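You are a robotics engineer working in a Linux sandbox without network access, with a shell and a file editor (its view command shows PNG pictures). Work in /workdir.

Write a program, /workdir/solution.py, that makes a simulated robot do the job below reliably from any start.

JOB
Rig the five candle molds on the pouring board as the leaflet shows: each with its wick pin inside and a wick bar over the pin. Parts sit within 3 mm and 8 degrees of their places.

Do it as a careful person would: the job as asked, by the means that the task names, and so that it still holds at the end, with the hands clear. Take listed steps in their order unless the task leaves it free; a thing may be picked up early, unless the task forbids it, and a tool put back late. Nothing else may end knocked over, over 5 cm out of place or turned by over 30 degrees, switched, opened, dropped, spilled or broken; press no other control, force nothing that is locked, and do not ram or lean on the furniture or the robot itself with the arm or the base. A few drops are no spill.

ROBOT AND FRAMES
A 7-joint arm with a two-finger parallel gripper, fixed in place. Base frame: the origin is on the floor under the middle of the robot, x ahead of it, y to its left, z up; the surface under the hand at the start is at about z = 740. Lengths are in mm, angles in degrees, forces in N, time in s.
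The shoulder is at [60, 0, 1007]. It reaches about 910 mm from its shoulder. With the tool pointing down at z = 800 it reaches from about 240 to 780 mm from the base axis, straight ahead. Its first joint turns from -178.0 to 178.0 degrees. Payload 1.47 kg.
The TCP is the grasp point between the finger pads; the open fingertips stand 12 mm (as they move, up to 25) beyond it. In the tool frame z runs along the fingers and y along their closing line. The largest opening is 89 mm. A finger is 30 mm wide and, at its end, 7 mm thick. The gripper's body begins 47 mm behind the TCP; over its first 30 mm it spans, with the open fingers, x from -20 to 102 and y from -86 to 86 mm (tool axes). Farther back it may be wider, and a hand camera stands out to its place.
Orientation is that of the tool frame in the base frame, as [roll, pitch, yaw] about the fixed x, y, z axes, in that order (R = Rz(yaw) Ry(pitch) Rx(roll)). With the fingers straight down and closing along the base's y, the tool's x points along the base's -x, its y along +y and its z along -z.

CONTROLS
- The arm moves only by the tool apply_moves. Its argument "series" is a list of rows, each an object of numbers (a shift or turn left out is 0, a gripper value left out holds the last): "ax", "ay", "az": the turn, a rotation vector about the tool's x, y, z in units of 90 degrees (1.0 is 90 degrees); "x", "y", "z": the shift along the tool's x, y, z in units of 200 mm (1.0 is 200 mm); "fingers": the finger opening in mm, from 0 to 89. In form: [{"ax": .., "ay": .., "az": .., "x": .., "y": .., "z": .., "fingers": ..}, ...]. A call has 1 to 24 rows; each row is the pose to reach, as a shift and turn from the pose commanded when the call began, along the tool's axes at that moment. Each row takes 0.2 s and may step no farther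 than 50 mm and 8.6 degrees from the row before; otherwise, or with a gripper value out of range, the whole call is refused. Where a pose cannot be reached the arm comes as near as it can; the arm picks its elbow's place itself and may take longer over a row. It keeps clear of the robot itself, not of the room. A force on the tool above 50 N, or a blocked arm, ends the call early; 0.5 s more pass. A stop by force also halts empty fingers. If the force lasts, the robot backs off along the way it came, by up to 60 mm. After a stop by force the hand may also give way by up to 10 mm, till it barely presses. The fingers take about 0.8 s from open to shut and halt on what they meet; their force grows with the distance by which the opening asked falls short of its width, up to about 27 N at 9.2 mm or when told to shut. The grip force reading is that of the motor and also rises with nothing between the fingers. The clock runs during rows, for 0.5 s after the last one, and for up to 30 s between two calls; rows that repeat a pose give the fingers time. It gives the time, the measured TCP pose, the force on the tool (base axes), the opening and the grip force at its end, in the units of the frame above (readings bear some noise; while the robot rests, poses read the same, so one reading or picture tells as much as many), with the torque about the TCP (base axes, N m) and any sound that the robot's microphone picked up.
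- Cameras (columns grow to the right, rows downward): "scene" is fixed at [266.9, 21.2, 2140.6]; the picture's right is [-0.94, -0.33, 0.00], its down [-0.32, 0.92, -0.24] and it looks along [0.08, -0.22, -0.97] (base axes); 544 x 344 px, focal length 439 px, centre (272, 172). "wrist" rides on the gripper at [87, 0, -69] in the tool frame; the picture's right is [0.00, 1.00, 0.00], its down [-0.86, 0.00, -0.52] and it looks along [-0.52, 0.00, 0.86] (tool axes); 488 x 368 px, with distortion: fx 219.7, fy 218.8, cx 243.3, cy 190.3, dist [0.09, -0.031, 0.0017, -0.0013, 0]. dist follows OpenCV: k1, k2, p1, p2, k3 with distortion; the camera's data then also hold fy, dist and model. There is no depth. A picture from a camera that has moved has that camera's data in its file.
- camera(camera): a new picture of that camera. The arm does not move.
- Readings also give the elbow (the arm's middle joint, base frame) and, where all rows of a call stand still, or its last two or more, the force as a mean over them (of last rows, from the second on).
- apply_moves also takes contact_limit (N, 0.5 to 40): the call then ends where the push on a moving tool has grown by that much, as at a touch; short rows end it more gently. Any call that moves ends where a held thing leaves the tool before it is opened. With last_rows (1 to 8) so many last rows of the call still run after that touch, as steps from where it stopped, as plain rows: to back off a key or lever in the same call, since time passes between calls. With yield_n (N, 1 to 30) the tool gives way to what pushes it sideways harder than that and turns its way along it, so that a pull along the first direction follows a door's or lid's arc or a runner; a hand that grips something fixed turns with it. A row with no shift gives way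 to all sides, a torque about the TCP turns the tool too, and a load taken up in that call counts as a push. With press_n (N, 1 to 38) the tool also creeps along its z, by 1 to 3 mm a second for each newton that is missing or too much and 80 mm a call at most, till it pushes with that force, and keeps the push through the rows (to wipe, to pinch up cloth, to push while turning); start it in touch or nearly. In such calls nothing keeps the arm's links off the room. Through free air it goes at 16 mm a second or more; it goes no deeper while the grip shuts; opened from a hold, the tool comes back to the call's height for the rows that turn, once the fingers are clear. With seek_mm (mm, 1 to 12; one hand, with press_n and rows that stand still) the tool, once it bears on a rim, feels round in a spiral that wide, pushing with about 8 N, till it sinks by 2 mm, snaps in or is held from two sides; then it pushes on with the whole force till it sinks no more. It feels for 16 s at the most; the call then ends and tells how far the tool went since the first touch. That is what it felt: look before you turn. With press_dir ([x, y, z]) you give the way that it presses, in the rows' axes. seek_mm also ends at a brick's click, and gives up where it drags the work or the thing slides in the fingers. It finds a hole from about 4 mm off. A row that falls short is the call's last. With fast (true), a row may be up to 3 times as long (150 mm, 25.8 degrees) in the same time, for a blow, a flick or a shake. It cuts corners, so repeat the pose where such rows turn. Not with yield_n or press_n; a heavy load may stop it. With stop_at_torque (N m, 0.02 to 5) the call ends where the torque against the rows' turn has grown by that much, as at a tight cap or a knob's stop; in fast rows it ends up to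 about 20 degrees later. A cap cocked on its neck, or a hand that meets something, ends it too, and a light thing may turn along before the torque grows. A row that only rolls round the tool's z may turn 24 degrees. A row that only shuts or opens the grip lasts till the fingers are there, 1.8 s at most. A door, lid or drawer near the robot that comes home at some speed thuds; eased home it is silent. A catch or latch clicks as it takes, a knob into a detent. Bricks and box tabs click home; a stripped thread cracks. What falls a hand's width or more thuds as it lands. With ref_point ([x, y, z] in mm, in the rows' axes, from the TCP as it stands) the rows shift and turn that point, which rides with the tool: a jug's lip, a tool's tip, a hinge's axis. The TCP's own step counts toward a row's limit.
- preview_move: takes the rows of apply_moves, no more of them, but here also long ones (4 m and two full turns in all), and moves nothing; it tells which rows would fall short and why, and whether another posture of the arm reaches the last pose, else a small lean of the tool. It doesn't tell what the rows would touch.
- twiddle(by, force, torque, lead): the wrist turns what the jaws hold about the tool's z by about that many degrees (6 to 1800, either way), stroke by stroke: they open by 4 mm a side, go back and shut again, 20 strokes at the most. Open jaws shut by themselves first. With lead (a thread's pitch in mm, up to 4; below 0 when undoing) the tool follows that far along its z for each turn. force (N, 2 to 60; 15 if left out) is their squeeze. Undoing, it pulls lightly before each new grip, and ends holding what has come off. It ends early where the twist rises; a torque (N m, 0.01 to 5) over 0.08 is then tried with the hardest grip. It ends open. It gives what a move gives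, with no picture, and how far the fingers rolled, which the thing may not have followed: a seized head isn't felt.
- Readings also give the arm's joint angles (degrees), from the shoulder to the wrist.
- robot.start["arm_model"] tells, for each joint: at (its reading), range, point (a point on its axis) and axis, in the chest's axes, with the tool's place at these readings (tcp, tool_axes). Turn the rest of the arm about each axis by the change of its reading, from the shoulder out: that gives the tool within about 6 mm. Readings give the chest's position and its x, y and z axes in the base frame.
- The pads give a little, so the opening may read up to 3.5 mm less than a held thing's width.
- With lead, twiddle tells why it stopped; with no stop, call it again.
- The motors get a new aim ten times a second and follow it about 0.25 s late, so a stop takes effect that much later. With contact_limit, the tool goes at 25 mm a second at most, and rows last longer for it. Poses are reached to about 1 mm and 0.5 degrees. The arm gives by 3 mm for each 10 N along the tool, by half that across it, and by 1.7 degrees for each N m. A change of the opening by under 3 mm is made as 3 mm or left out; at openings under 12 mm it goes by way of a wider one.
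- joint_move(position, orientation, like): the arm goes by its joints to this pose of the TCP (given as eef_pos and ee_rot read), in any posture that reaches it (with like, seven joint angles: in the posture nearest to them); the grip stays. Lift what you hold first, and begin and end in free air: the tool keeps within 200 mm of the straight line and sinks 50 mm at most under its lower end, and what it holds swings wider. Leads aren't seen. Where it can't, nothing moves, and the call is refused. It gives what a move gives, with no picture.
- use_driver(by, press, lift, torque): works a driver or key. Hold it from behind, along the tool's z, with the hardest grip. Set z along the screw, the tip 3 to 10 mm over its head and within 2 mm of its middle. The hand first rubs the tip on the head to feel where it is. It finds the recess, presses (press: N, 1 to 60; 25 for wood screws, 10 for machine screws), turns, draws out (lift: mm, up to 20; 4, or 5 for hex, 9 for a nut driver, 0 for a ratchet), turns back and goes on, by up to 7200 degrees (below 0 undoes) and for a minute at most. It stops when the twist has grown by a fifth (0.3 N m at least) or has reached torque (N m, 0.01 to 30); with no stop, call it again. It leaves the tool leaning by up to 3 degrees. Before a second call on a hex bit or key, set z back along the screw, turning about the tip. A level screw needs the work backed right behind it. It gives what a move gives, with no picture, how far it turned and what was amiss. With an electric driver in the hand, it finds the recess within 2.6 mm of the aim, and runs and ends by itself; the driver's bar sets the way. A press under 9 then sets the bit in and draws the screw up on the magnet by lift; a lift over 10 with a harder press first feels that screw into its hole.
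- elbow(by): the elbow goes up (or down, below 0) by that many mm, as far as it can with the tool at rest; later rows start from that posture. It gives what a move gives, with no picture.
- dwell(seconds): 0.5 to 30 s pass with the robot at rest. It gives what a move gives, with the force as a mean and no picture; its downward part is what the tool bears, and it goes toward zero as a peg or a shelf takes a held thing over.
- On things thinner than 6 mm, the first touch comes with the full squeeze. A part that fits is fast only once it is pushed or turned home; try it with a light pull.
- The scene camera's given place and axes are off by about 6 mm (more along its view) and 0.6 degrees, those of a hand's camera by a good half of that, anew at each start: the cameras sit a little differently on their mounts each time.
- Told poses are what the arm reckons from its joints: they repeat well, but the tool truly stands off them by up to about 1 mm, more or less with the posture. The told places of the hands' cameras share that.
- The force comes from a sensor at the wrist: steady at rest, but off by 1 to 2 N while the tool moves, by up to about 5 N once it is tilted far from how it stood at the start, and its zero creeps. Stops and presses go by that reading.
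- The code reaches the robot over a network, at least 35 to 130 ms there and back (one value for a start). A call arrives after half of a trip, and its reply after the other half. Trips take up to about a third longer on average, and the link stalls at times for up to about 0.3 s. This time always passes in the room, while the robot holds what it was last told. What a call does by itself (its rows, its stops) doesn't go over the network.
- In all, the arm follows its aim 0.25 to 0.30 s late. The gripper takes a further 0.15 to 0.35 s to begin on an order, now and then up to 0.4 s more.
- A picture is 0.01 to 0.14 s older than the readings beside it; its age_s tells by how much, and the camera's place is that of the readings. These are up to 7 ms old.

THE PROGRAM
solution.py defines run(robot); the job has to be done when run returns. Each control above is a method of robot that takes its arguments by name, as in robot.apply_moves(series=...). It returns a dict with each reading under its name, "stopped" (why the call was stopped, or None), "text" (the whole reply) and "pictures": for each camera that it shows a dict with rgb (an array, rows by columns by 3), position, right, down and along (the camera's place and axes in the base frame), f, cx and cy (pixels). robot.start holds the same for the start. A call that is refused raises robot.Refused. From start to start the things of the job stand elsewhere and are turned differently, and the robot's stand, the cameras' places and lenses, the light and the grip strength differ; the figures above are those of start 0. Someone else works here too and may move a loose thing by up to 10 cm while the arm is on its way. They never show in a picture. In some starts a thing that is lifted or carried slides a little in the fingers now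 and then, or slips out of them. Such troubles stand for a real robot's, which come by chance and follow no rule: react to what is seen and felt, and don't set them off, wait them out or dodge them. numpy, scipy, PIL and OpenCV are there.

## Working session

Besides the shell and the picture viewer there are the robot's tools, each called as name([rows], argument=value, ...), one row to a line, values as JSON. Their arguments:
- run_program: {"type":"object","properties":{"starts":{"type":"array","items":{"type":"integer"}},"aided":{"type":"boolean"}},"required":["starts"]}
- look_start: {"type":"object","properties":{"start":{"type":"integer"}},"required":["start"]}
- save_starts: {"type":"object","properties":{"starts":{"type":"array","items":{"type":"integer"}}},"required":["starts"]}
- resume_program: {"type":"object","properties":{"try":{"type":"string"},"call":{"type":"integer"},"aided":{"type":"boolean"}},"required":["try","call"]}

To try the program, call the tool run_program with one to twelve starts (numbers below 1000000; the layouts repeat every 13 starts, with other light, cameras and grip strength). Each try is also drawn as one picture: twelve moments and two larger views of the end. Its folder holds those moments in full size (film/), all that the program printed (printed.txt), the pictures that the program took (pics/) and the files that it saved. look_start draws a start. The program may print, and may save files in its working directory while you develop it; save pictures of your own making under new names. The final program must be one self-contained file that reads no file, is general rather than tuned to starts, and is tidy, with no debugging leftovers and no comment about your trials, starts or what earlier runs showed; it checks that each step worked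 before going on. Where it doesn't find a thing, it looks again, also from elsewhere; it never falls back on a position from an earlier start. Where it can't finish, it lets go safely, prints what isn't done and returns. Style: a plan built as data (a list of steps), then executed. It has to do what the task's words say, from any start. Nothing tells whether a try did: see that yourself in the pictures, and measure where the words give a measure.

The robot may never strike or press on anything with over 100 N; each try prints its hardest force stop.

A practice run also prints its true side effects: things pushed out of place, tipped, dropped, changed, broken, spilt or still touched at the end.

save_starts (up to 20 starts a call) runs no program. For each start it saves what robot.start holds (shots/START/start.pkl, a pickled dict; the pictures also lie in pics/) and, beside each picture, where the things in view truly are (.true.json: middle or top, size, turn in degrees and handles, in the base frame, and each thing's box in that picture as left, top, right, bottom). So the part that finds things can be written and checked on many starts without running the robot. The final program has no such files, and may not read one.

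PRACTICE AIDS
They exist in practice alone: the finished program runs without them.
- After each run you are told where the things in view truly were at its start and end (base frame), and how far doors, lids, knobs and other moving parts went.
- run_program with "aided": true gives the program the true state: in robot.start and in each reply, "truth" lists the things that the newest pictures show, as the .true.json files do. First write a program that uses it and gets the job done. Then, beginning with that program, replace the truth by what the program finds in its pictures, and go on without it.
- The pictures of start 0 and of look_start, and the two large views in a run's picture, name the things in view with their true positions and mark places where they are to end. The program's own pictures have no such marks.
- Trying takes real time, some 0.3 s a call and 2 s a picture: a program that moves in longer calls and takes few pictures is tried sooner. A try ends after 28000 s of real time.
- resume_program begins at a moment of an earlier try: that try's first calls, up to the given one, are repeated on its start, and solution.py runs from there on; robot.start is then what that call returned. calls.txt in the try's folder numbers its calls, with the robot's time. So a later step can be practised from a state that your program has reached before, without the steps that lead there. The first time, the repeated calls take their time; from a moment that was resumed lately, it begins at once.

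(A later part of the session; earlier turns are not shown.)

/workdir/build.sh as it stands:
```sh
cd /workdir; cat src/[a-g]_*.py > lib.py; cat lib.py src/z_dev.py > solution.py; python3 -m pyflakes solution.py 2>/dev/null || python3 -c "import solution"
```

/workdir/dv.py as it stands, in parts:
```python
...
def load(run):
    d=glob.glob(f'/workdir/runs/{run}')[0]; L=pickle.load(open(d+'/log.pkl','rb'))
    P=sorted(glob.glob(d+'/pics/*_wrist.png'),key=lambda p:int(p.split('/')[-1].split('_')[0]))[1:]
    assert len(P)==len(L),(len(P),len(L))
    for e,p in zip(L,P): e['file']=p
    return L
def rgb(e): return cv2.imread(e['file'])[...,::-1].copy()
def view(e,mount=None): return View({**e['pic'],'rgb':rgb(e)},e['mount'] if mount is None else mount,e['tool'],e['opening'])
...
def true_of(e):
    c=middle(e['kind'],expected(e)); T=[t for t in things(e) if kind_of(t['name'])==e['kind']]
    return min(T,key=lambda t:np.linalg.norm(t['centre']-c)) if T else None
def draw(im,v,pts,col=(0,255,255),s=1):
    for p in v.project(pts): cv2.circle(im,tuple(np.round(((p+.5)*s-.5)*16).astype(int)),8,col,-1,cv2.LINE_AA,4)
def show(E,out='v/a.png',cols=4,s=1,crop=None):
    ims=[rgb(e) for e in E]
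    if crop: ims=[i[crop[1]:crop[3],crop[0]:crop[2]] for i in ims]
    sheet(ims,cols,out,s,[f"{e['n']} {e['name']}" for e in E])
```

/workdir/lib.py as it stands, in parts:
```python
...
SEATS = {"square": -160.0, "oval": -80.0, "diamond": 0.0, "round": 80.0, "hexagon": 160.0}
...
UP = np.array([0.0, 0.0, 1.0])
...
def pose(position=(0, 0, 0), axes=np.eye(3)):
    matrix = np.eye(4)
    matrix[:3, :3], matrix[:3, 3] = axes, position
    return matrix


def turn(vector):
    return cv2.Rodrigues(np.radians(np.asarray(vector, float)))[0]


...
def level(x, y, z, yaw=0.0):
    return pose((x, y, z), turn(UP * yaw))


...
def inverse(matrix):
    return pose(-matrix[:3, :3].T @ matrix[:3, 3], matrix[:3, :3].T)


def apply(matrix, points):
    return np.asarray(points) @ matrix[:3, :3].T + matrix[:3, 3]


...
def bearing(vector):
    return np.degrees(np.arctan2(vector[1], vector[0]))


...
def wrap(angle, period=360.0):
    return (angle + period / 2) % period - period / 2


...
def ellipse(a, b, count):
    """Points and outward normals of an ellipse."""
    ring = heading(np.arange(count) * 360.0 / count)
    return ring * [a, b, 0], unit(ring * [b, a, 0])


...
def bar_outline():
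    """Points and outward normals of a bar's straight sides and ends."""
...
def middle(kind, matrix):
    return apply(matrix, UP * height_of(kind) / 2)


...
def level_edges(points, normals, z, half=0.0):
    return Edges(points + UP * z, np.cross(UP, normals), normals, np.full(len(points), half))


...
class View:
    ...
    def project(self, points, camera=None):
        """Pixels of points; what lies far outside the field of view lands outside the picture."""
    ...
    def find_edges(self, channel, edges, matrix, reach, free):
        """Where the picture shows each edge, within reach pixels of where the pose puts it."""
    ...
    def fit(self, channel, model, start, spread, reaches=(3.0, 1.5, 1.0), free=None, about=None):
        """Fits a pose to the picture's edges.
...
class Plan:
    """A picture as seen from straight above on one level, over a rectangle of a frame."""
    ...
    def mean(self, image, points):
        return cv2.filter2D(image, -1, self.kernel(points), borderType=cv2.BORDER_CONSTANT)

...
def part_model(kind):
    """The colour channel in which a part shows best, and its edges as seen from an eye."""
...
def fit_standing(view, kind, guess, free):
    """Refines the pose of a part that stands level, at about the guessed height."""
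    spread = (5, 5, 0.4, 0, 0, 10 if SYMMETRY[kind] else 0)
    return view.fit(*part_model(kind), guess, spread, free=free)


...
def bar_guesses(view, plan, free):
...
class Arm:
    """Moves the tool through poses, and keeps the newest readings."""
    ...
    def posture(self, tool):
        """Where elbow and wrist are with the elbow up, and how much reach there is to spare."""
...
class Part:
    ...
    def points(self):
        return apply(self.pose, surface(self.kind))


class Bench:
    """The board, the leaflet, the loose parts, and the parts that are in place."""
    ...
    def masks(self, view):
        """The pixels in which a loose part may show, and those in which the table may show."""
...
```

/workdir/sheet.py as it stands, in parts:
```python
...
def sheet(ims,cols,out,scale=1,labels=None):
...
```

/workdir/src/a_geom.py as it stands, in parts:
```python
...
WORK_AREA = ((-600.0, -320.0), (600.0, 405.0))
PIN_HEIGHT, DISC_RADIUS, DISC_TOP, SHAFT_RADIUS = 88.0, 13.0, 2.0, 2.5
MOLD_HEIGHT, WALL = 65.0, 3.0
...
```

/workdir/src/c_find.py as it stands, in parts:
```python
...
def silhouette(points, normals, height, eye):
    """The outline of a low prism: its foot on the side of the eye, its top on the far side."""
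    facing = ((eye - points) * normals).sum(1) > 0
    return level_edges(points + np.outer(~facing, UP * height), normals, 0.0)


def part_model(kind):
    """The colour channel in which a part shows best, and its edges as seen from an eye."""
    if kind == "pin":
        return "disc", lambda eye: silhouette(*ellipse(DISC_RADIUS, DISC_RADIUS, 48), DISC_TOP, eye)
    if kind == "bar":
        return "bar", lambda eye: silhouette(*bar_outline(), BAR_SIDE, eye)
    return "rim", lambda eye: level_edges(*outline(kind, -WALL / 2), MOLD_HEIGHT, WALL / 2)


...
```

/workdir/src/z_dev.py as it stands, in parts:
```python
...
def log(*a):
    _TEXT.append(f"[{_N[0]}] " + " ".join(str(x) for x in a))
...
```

View /workdir/v/a.png

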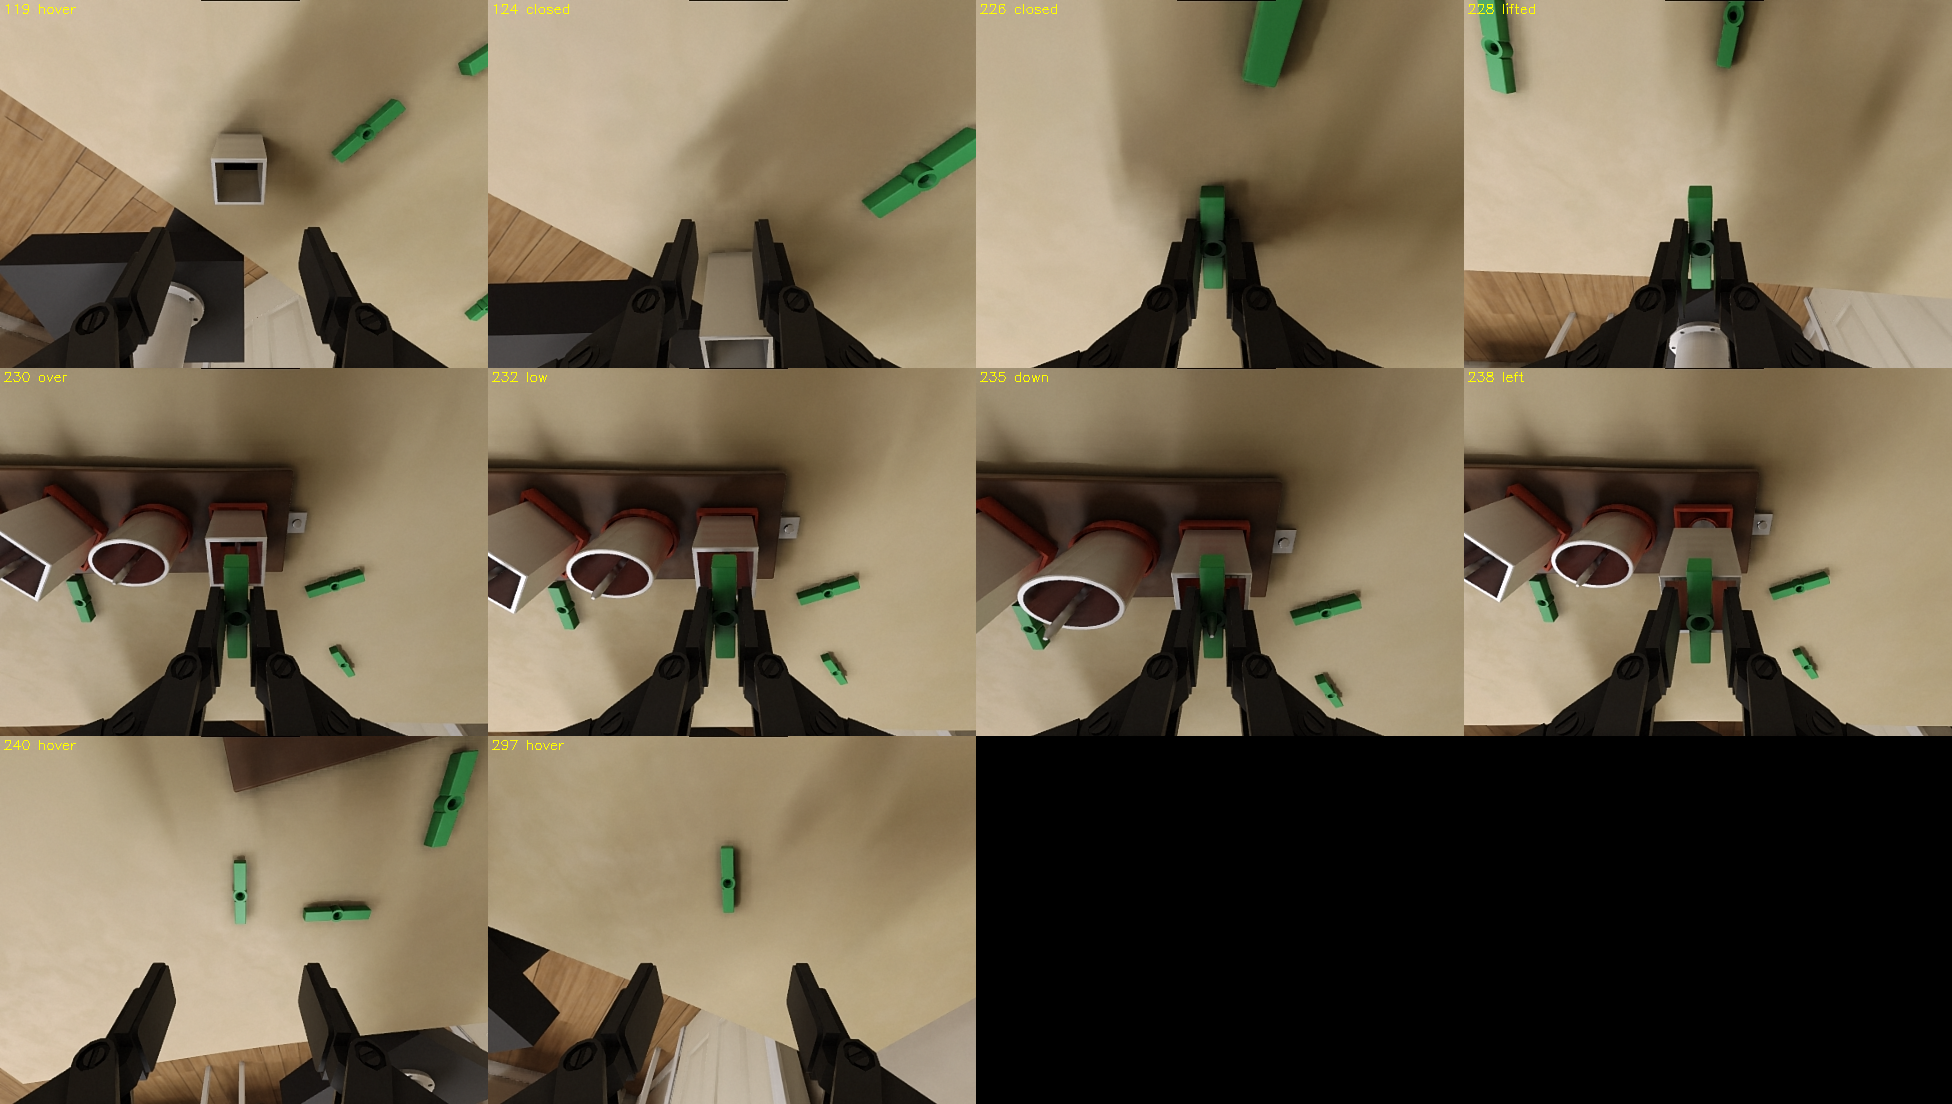

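```bash
cd /workdir && python3 - <<'EOF'
import sys; sys.path.insert(0,'/workdir')
from dv import *
L=load('008_start0'); L1=load('008_start1'); L3=load('008_start3')
def crop(e,pt,r=40,s=5):
    v=view(e); p=v.project(np.array([pt]))[0].round().astype(int); im=np.pad(rgb(e),((r,r),(r,r),(0,0)))
    return cv2.resize(im[p[1]:p[1]+2*r,p[0]:p[0]+2*r],None,fx=s,fy=s,interpolation=cv2.INTER_CUBIC)
ims=[];lab=[]
for LL,ns in ((L,(34,42,45,88,259,278,297,283)),(L1,(34,40,267)),(L3,(209,))):
    for e in LL:
        if e['n'] in ns:
            t=true_of(e); c=np.array(t['centre'])-UP*(42 if e['kind']=='pin' else 0)
            ims.append(crop(e,c)); lab.append(f"{e['n']} {e['name']} T{t['tilt']}")
sheet(ims,4,'v/a.png',1,lab)
EOF
```

```text
(no output)
```

View /workdir/v/a.png

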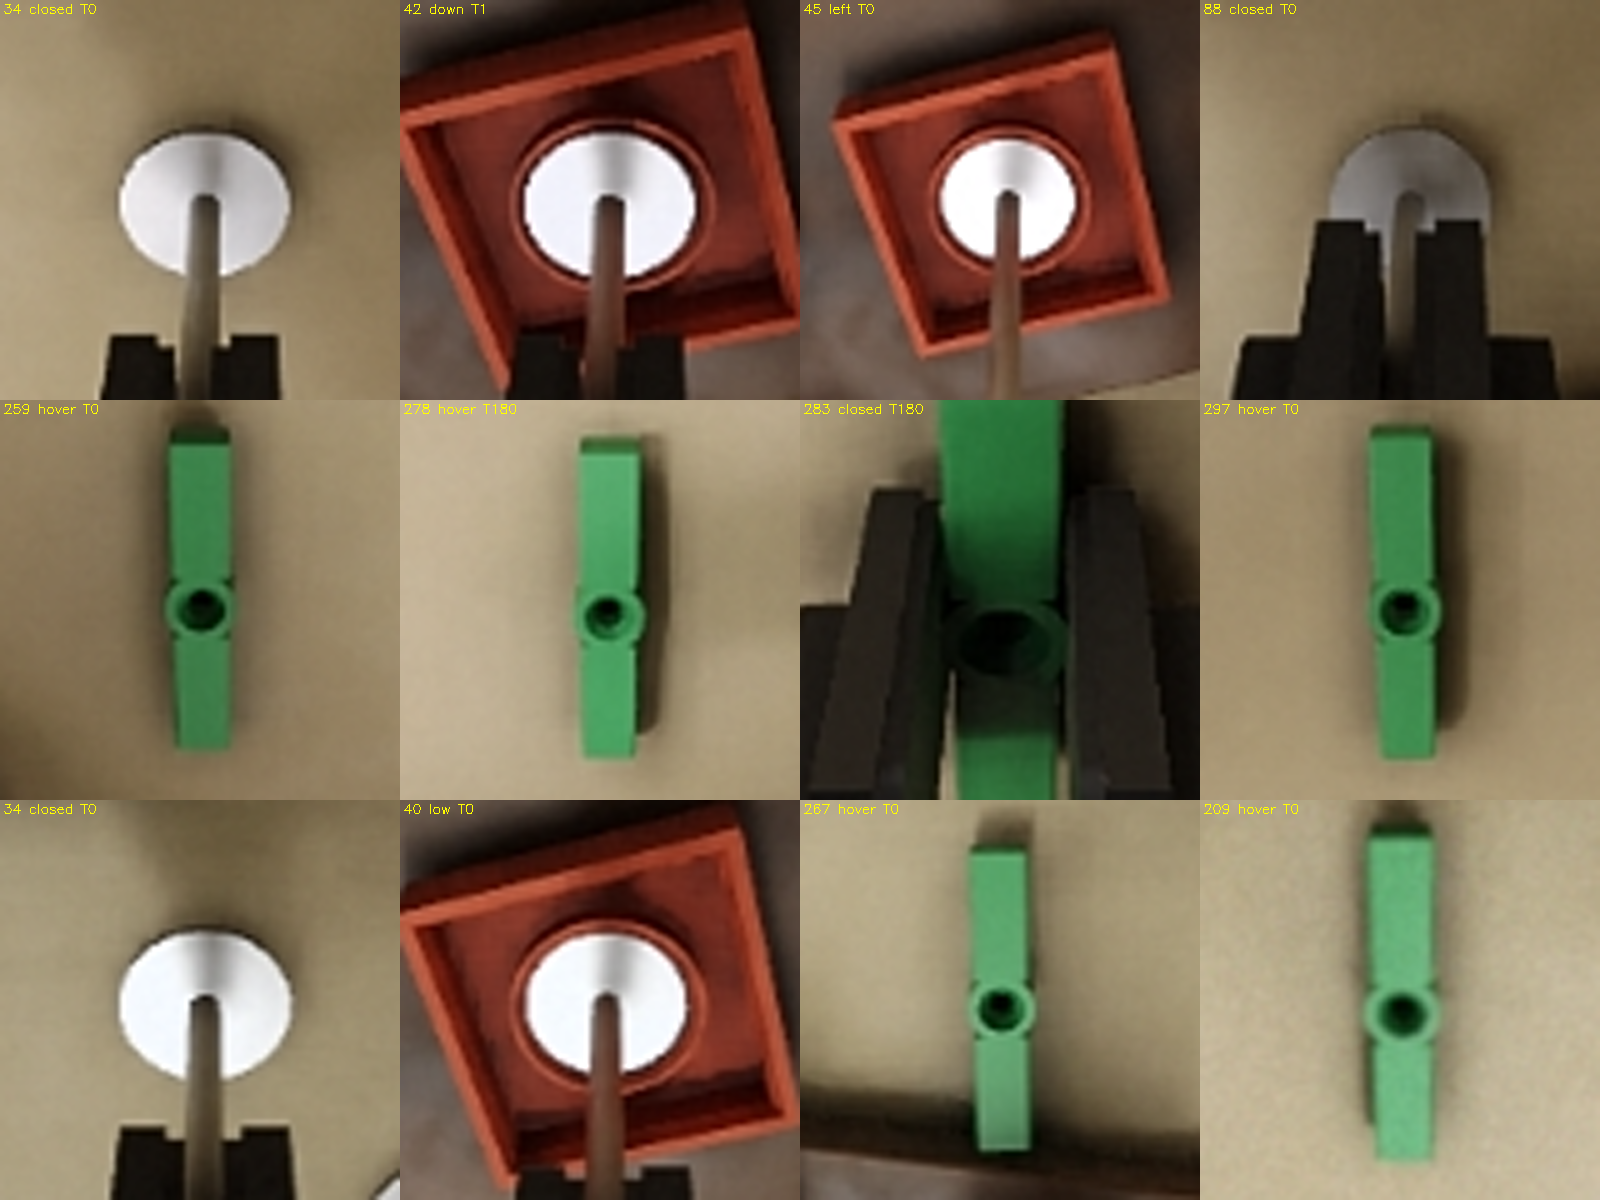

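```bash
cd /workdir && python3 - <<'EOF'
import sys; sys.path.insert(0,'/workdir')
from dv import *
L=load('008_start0'); L3=load('008_start3')
E=[e for e in L if e['kind' if 'kind' in e else 'name'] in SEATS and e['name'] in('low',) ]+[e for e in L if e['n'] in (136,140,144,147,176,180)]+[e for e in L3 if e.get('kind') in SEATS and e['name']=='low'][1:]
show(E,cols=5,s=1.4,crop=(110,100,380,368))
EOF
```

```text
(no output)
```

View /workdir/v/a.png

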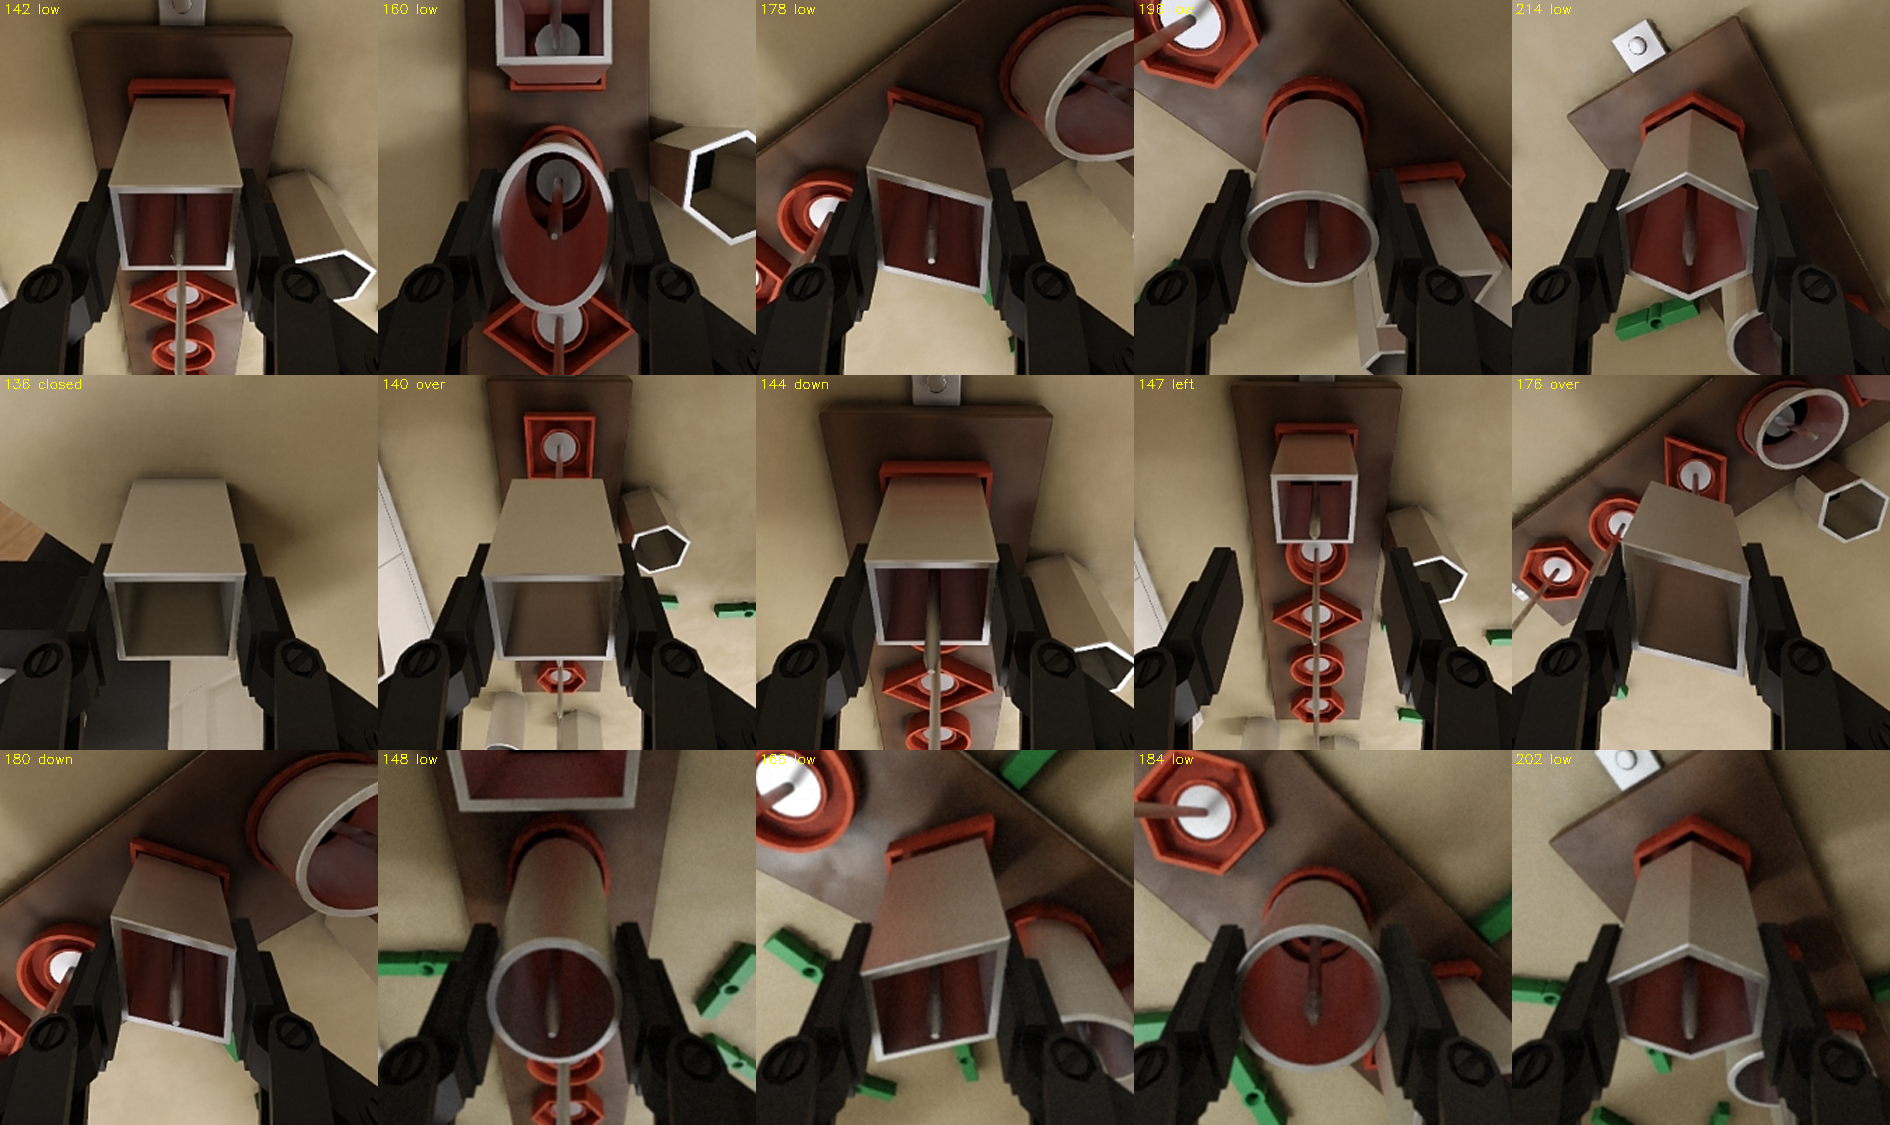

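```bash
cd /workdir && cat > e2.py <<'EOF'
from dv import *
import lib
runs=[load(r) for r in ('008_start0','008_start1','008_start3')]
def err(e,X,t):
    d=t['centre']-middle(e['kind'],X); d[2]-=740-e['board'][2,3]; return turn(UP*bearing(e['tool'][:3,0])).T@d
def truepose(e,t): return level(*t['centre'][:2],e['board'][2,3],t['yaw'])
for kind,models in (('pin',{f'top h{h} r{r} {c}':(c,lambda eye,h=h,r=r:level_edges(*ellipse(r,r,48),h)) for h in (2,3,4) for r in (12.7,13) for c in ('disc',)}|{'rimch':('rim',lambda eye:level_edges(*ellipse(13,13,48),3))}),
      ('bar',{'sil':part_model('bar'),'silgreen':('green',part_model('bar')[1]),'top':('bar',lambda eye:level_edges(*bar_outline(),12)),'topg':('green',lambda eye:level_edges(*bar_outline(),12))})):
  E=[(e,view(e),true_of(e)) for L in runs for e in L if e.get('kind')==kind and e['name'] in('hover','closed') and not(297<e['n']<333 and L is runs[0])]
  for name,m in models.items():
    out=f'{kind} {name:22s}'
    for stage in ('hover','closed'):
        R=[]
        for e,v,t in E:
            if e['name']!=stage: continue
            free=v.free if kind=='pin' else np.ones_like(v.free)
            f=v.fit(*m,truepose(e,t),(5,5,.05,0,0,10 if kind=='bar' else 0),free=free); R.append([*err(e,f.pose,t)[:2],f.support,wrap(bearing(f.pose[:3,0])-t['yaw'],180)])
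        R=np.array(R); out+=f' | {stage} mean {R.mean(0)[:3]} sd {R.std(0)[[0,1,3]]} min {R[:,2].min():.2f}'
    print(out)
EOF
python3 e2.py
```

```text
pin top h2 r12.7 disc      | hover mean [0.39 0.61 0.68] sd [0.44 0.34 0.  ] min 0.50 | closed mean [0.54 0.71 0.53] sd [0.52 0.34 0.  ] min 0.37
pin top h2 r13 disc        | hover mean [0.62 0.56 0.93] sd [0.44 0.36 0.  ] min 0.86 | closed mean [0.97 0.76 0.83] sd [0.54 0.34 0.  ] min 0.62
pin top h3 r12.7 disc      | hover mean [0.13 0.62 0.75] sd [0.43 0.37 0.  ] min 0.57 | closed mean [0.14 0.76 0.58] sd [0.5  0.33 0.  ] min 0.36
pin top h3 r13 disc        | hover mean [0.3  0.57 0.94] sd [0.43 0.37 0.  ] min 0.91 | closed mean [0.52 0.75 0.89] sd [0.51 0.34 0.  ] min 0.83
pin top h4 r12.7 disc      | hover mean [-0.16  0.61  0.81] sd [0.43 0.37 0.  ] min 0.66 | closed mean [-0.24  0.8   0.68] sd [0.51 0.31 0.  ] min 0.44
pin top h4 r13 disc        | hover mean [-0.03  0.58  0.94] sd [0.42 0.38 0.  ] min 0.89 | closed mean [0.03 0.77 0.91] sd [0.51 0.34 0.  ] min 0.83
pin rimch                  | hover mean [0.3  0.58 0.9 ] sd [0.43 0.37 0.  ] min 0.81 | closed mean [0.45 0.81 0.79] sd [0.49 0.32 0.  ] min 0.57
bar sil                    | hover mean [0.75 0.38 0.72] sd [0.51 0.58 0.52] min 0.55 | closed mean [0.48 0.28 0.56] sd [0.43 0.47 0.38] min 0.39
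bar silgreen               | hover mean [0.39 0.48 0.68] sd [0.83 0.53 0.46] min 0.52 | closed mean [0.31 0.39 0.49] sd [0.63 0.37 0.47] min 0.38
bar top                    | hover mean [-0.76  0.39  0.68] sd [0.59 0.6  0.48] min 0.49 | closed mean [-0.2   0.29  0.55] sd [0.5  0.46 0.36] min 0.43
bar topg                   | hover mean [-1.09  0.49  0.73] sd [0.5  0.56 0.43] min 0.52 | closed mean [-0.66  0.39  0.54] sd [0.52 0.34 0.43] min 0.35
```

```bash
cd /workdir && sed -i 's/PIN_HEIGHT, DISC_RADIUS, DISC_TOP, SHAFT_RADIUS = 88.0, 13.0, 2.0, 2.5/PIN_HEIGHT, DISC_RADIUS, DISC_TOP, SHAFT_RADIUS = 88.0, 13.0, 4.0, 2.5/' src/a_geom.py && sed -i 's/return "disc", lambda eye: silhouette(\*ellipse(DISC_RADIUS, DISC_RADIUS, 48), DISC_TOP, eye)/return "disc", lambda eye: level_edges(*ellipse(DISC_RADIUS, DISC_RADIUS, 48), DISC_TOP)/' src/c_find.py && sh build.sh && cat > e3.py <<'EOF'
from dv import *
runs=[load(r) for r in ('008_start0','008_start1','008_start3')]
def truepose(e,t): return level(*t['centre'][:2],e['board'][2,3],t['yaw'])
E=[(e,view(e),true_of(e)) for L in runs for e in L if e.get('kind')=='bar' and e['name'] in('hover','closed') and not(297<e['n']<333 and L is runs[0])]
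def outl(L,w):
    along, over = np.r_[-31:-9:10j, 9:31:10j], np.linspace(-3.5, 3.5, 7)
    P,N=[],[]
    for side in (1,-1):
        P+=[(x,side*w,0) for x in along]+[(side*L,y,0) for y in over]; N+=[(0,side,0)]*len(along)+[(side,0,0)]*len(over)
    return np.array(P),np.array(N,float)
for stage in ('hover','closed'):
 for ch in ('bar','green'):
  for mode in ('sil','top'):
   out=f'{stage} {ch} {mode}'
   for L,w in ((34,6),(34,5.5),(34,5.2),(34,6.4),(33.5,5.5),(34.5,5.5)):
    R=[]
    for e,v,t in E:
        if e['name']!=stage: continue
        m=(lambda eye:silhouette(*outl(L,w),12,eye)) if mode=='sil' else (lambda eye:level_edges(*outl(L,w),12))
        f=v.fit(ch,m,truepose(e,t),(5,5,.05,0,0,10),free=np.ones_like(v.free)); d=turn(UP*bearing(e['tool'][:3,0])).T@(t['centre']-middle('bar',f.pose)); R.append([d[0],f.support])
    R=np.array(R); out+=f' | {L},{w}: x{R[:,0].mean():.1f}±{R[:,0].std():.1f} s{R[:,1].mean():.2f}/{R[:,1].min():.2f}'
   print(out)
EOF
python3 e3.py
```

```text
hover bar sil | 34,6: x0.7±0.5 s0.71/0.53 | 34,5.5: x0.7±0.5 s0.55/0.38 | 34,5.2: x0.7±0.4 s0.54/0.39 | 34,6.4: x0.7±0.5 s0.81/0.55 | 33.5,5.5: x0.5±0.4 s0.60/0.39 | 34.5,5.5: x0.5±0.9 s0.52/0.35
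hover bar top | 34,6: x-0.7±0.6 s0.68/0.46 | 34,5.5: x-0.7±0.6 s0.49/0.30 | 34,5.2: x-0.7±0.6 s0.51/0.31 | 34,6.4: x-0.7±0.6 s0.81/0.66 | 33.5,5.5: x-0.2±0.9 s0.48/0.36 | 34.5,5.5: x-0.9±0.6 s0.54/0.38
hover green sil | 34,6: x0.4±0.8 s0.68/0.57 | 34,5.5: x0.4±0.8 s0.50/0.27 | 34,5.2: x0.5±0.8 s0.48/0.28 | 34,6.4: x0.5±0.8 s0.76/0.47 | 33.5,5.5: x0.7±0.4 s0.52/0.39 | 34.5,5.5: x0.1±1.2 s0.49/0.30
hover green top | 34,6: x-1.1±0.5 s0.73/0.53 | 34,5.5: x-1.1±0.5 s0.51/0.35 | 34,5.2: x-1.1±0.5 s0.50/0.31 | 34,6.4: x-1.1±0.5 s0.83/0.63 | 33.5,5.5: x-0.9±0.9 s0.47/0.34 | 34.5,5.5: x-0.8±0.4 s0.53/0.32
closed bar sil | 34,6: x0.5±0.4 s0.56/0.43 | 34,5.5: x0.5±0.4 s0.45/0.29 | 34,5.2: x0.5±0.4 s0.40/0.30 | 34,6.4: x0.5±0.4 s0.42/0.26 | 33.5,5.5: x0.2±0.5 s0.52/0.32 | 34.5,5.5: x0.3±0.6 s0.43/0.30
closed bar top | 34,6: x-0.2±0.5 s0.56/0.45 | 34,5.5: x-0.2±0.5 s0.43/0.31 | 34,5.2: x-0.2±0.5 s0.37/0.23 | 34,6.4: x-0.2±0.5 s0.42/0.31 | 33.5,5.5: x0.2±0.5 s0.42/0.25 | 34.5,5.5: x-0.5±0.6 s0.43/0.30
closed green sil | 34,6: x0.3±0.6 s0.50/0.35 | 34,5.5: x0.3±0.6 s0.43/0.35 | 34,5.2: x0.2±0.6 s0.41/0.31 | 34,6.4: x0.3±0.6 s0.47/0.38 | 33.5,5.5: x0.4±0.5 s0.48/0.33 | 34.5,5.5: x0.1±0.9 s0.43/0.33
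closed green top | 34,6: x-0.6±0.5 s0.53/0.35 | 34,5.5: x-0.7±0.5 s0.47/0.28 | 34,5.2: x-0.6±0.5 s0.43/0.31 | 34,6.4: x-0.7±0.5 s0.51/0.35 | 33.5,5.5: x-0.1±0.7 s0.45/0.29 | 34.5,5.5: x-0.5±0.5 s0.46/0.34
```

```bash
cd /workdir && python3 - <<'EOF'
import sys; sys.path.insert(0,'/workdir')
from dv import *
L=load('008_start0'); L1=load('008_start1'); L3=load('008_start3')
ims=[];lab=[]
for LL,ns in ((L,(226,278,297)),(L1,(215,267)),(L3,(209,214))):
    for e in LL:
        if e['n'] in ns:
            t=true_of(e); v=view(e); one=np.ones_like(v.free)
            f=v.fit(*part_model('bar'),level(*t['centre'][:2],e['board'][2,3],t['yaw']),(5,5,.05,0,0,10),free=one)
            ed=part_model('bar')[1](apply(inverse(f.pose),v.eye)); found,n,sharp,seen=v.find_edges('bar',ed,f.pose,2,one)
            s=7; im=cv2.resize(rgb(e),None,fx=s,fy=s,interpolation=cv2.INTER_CUBIC); draw(im,v,apply(f.pose,ed.points),(255,0,255),s)
            for p,k in zip(found,sharp): cv2.circle(im,tuple(((p+.5)*s-.5).round().astype(int)),1,(255,255,0) if k else (255,0,0),-1)
            p=(v.project(middle('bar',f.pose)[None])[0]*s).astype(int); ims.append(im[max(p[1]-450,0):p[1]+400,p[0]-130:p[0]+130]); lab.append(f"{e['n']} {f.support:.2f}")
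sheet(ims,7,'v/a.png',1,lab)
EOF
```

```text
(no output)
```

View /workdir/v/a.png

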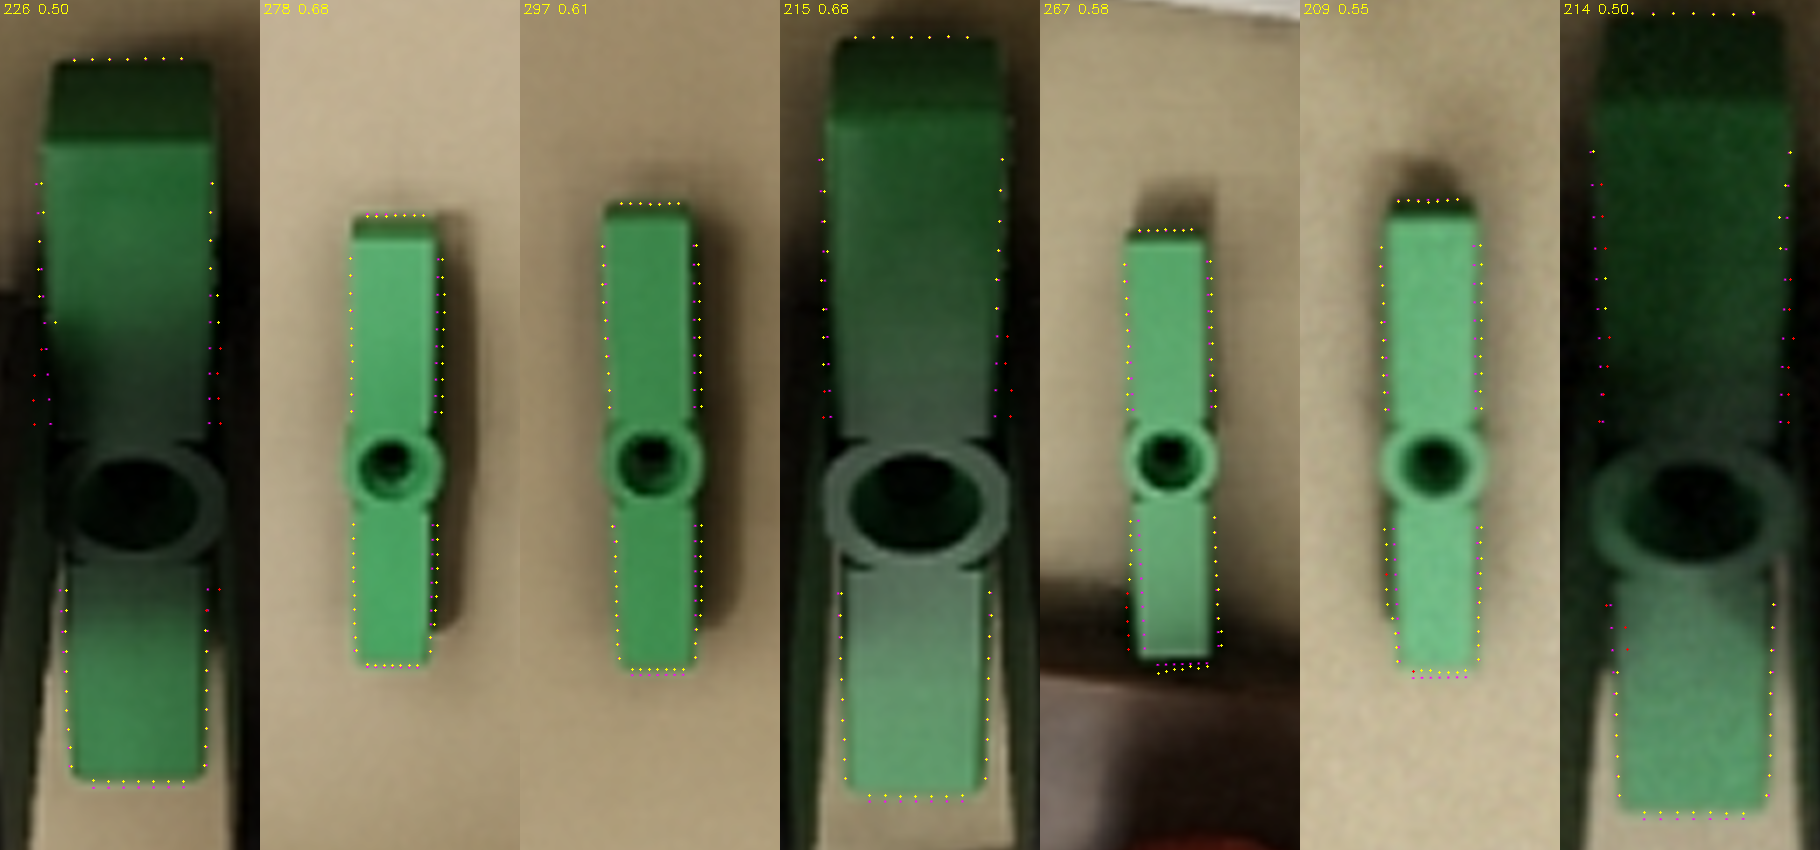

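```bash
cd /workdir && python3 - <<'EOF'
import sys; sys.path.insert(0,'/workdir')
from dv import *
L=load('008_start0')
e=[e for e in L if e['n']==297][0]; v=view(e); B=Bench(e['board'],e['leaflet']); t=true_of(e); print(t)
free,bare=B.masks(v); below=apply(inverse(B.board),v.eye); low=below[:2]-below[2]; high=below[:2]+below[2]
plan=Plan(v,B.board,8.4,low,high,1.5)
for k,c,y in bar_guesses(v,plan,free):
    g=pose(plan.points[c]-UP*8.4,B.board[:3,:3]@turn(UP*y)); f=fit_standing(v,k,g,free); print(g[:3,3],y,f.pose[:3,3],f.support,f.seen)
G=v.channels['green']; p=v.project(np.array([t['centre']]))[0].astype(int); print(G[p[1]-40:p[1]+40:4,p[0]])
cv2.imwrite('v/a.png',np.hstack([np.clip(G*255,0,255),free*255]))
L=pickle.load(open('runs/008_start2/log.pkl','rb'))
for e in L[-7:]: print(e['tool'][:3,3],e['reading']['joint angles'])
EOF
tail -3 runs/008_start2/calls.txt; python3 -c "
import pickle,numpy as np
D=pickle.load(open('runs/005_start2/log.pkl','rb'))
for e in D['log'][7:]: print(e['name'],e['tool'][:3,3].round(),e['joints'])"
```

```text
{'name': 'wick bar', 'centre': [79.0, -501.0, 746.0], 'size': [68.0, 15.0, 12.0], 'yaw': -11.0, 'tilt': 0, 'foot_top_z': [740.0, 752.0]}
[  75.47 -502.05  740.01] 120.0 [  77.73 -502.11  740.01] 0.5383663198797848 1.0
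[  96.68 -506.33  740.01] 127.5 [  96.72 -506.05  740.01] 0.22227657309937857 1.0
[  54.26 -497.78  740.01] 120.0 [  54.41 -497.22  740.01] 0.18291985295281066 1.0
[-0.02  0.04  0.76  0.86  0.86  0.86  0.87  0.87  0.87  0.85  1.26  0.89  0.8   0.86  0.85  0.85  0.85  0.85  0.43  0.  ]
[ 494.7 -410.5  910.4] [-67.4, 31.0, 30.7, 88.7, -16.7, 65.2, -80.8]
[ 452.5 -455.7  893.9] [-85.9, 39.8, 38.7, 84.5, 1.0, 67.1, -101.5]
[ 155.5 -439.1  968.9] [-114.2, -20.3, 35.3, 140.2, 19.3, 37.7, -14.0]
[ 336.  -245.2  969.9] [-82.9, -43.0, 37.9, 151.7, 37.0, 49.4, -27.9]
[531.7 -62.9 969.3] [-75.3, -26.4, 63.4, 133.9, 37.2, 42.9, -27.3]
[ 698.3 -215.5  968.5] [-156.3, -39.5, 122.1, 86.6, 42.1, 54.4, -23.0]
[ 500.1 -407.2  968.6] [-161.3, -28.9, 108.9, 107.1, 39.7, 47.7, -25.9]
24 37.7 s apply_moves
25 37.8 s camera
26 39.5 s apply_moves
sv-300_-60 [ 313. -606.  975.] [-72.5, 22.3, 6.1, 93.3, -3.1, 44.8, 1.8]
sv0_-60 [ 505. -408.  974.] [-56.8, 12.2, 15.3, 108.1, -5.1, 39.9, 3.5]
sv300_-60 [ 705. -218.  974.] [-37.8, 29.3, 24.7, 85.3, -16.4, 48.9, 9.3]
sv300_170 [539. -65. 974.] [-42.8, -12.6, 34.0, 134.0, 12.4, 36.6, -8.8]
sv0_170 [ 341. -247.  976.] [-56.5, -34.7, 14.4, 152.4, 13.4, 41.9, -10.6]
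sv-300_170 [ 158. -440.  976.] [-79.4, -16.7, 2.0, 139.5, 0.5, 37.3, -0.2][ WARN:0@0.779] global loadsave.cpp:1063 imwrite_ Unsupported depth image for selected encoder is fallbacked to CV_8U.
```

```bash
cd /workdir && python3 - <<'EOF'
import sys; sys.path.insert(0,'/workdir')
from dv import *
class R: pass
for s in (0,1,3):
    r=R(); r.start=pickle.load(open(f'shots/{s}/start.pkl','rb')); arm=Arm(r)
    L=load(f'008_start{s}'); out=[]
    for e in L:
        if e['name'] in('look','hover','down'):
            j=e['reading']['joint angles']; d=np.linalg.norm(arm.posture(e['tool']).elbow-e['reading']['elbow'])
            out.append(f"{j[0]:.0f}/{j[1]:.0f}/{j[2]:.0f}:{d:.0f}")
    print(s,' '.join(out))
EOF
```

```text
0 -45/1/-3:1 -40/28/-8:13 -59/34/-3:9 -50/26/5:7 -52/4/5:2 -59/29/15:24 -77/36/20:33 -95/-12/13:14 -70/-36/22:71 -53/-20/40:66 -53/28/38:62 -74/14/29:28 -85/26/18:27 -80/-3/25:7 -77/41/21:44 -95/2/13:2 -74/37/24:50 -88/8/22:15 -70/37/28:59 -75/42/22:43 -64/26/26:54 -90/43/18:34 -61/29/30:66 -63/-36/37:110 -75/-57/40:180 -46/41/-22:45 -5/52/-22:30 -18/42/-34:71 -6/33/-12:18 -30/30/-18:33 -7/16/5:6 -34/35/-7:16 -28/12/-28:23 -30/33/-5:14 -26/-11/-14:14 -47/39/-21:42 -8/12/-14:13 -39/36/-20:41 -47/34/-36:67 -33/34/-18:36 -24/-3/-7:2 -27/34/-16:31 -59/12/-32:29 -59/12/-32:29 -59/12/-32:29 -59/12/-32:29 -59/12/-32:30 -32/2/-10:1 -33/2/-10:2 -58/12/-33:31 -58/12/-33:31 -58/12/-33:29 -58/12/-33:30 -58/12/-33:31 -58/12/-33:30 -57/13/-32:31 -23/35/-12:25
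1 -58/2/12:2 -47/28/1:1 -67/34/8:11 -61/28/18:29 -66/5/19:8 -69/31/27:47 -88/40/36:65 -111/-12/29:28 -81/-38/32:104 -67/-25/51:102 -63/33/51:91 -92/18/49:59 -99/32/36:63 -101/20/43:58 -88/43/37:77 -105/-16/47:61 -86/42/41:90 -103/-1/64:4 -83/43/47:106 -120/13/55:50 -76/44/48:108 -87/55/40:69 -76/37/48:117 -82/12/65:51 -86/44/33:73 -77/60/57:94 -76/40/32:71 -52/52/60:129 -82/38/43:102 -46/59/53:85 -91/51/62:164 -68/38/74:153 -73/54/59:143 -104/47/45:84 -96/48/49:106 -108/27/39:66 -92/45/51:112 -133/30/89:146 -83/43/48:105 -68/50/47:90 -81/36/49:106 -94/73/55:58 -48/22/13:46
3 -38/1/-11:1 -32/29/-17:28 -52/34/-12:23 -44/26/-4:7 -42/4/-4:2 -52/28/6:9 -70/35/11:16 -81/-12/-0:1 -61/-35/13:41 -42/-18/29:46 -45/25/28:42 -62/12/17:15 -76/26/7:10 -80/12/2:2 -70/39/11:22 -77/-2/6:1 -66/35/14:28 -75/40/6:11 -62/34/18:36 -86/43/2:3 -55/34/18:38 -67/40/11:23 -52/27/20:41 -58/-11/31:28 -71/40/11:23 -50/31/36:65 -65/36/13:27 -37/40/34:65 -75/40/35:78 -40/55/26:43 -81/35/41:91 -66/12/52:45 -61/44/39:88 -64/6/31:14 -80/39/24:47 -97/9/34:25 -76/36/27:54 -82/-11/21:22 -69/35/28:55 -89/11/46:36 -63/36/29:59 -69/46/32:58 -70/46/33:61 -61/56/31:39 -73/22/18:34 -73/7/18:11 -56/39/31:64
```

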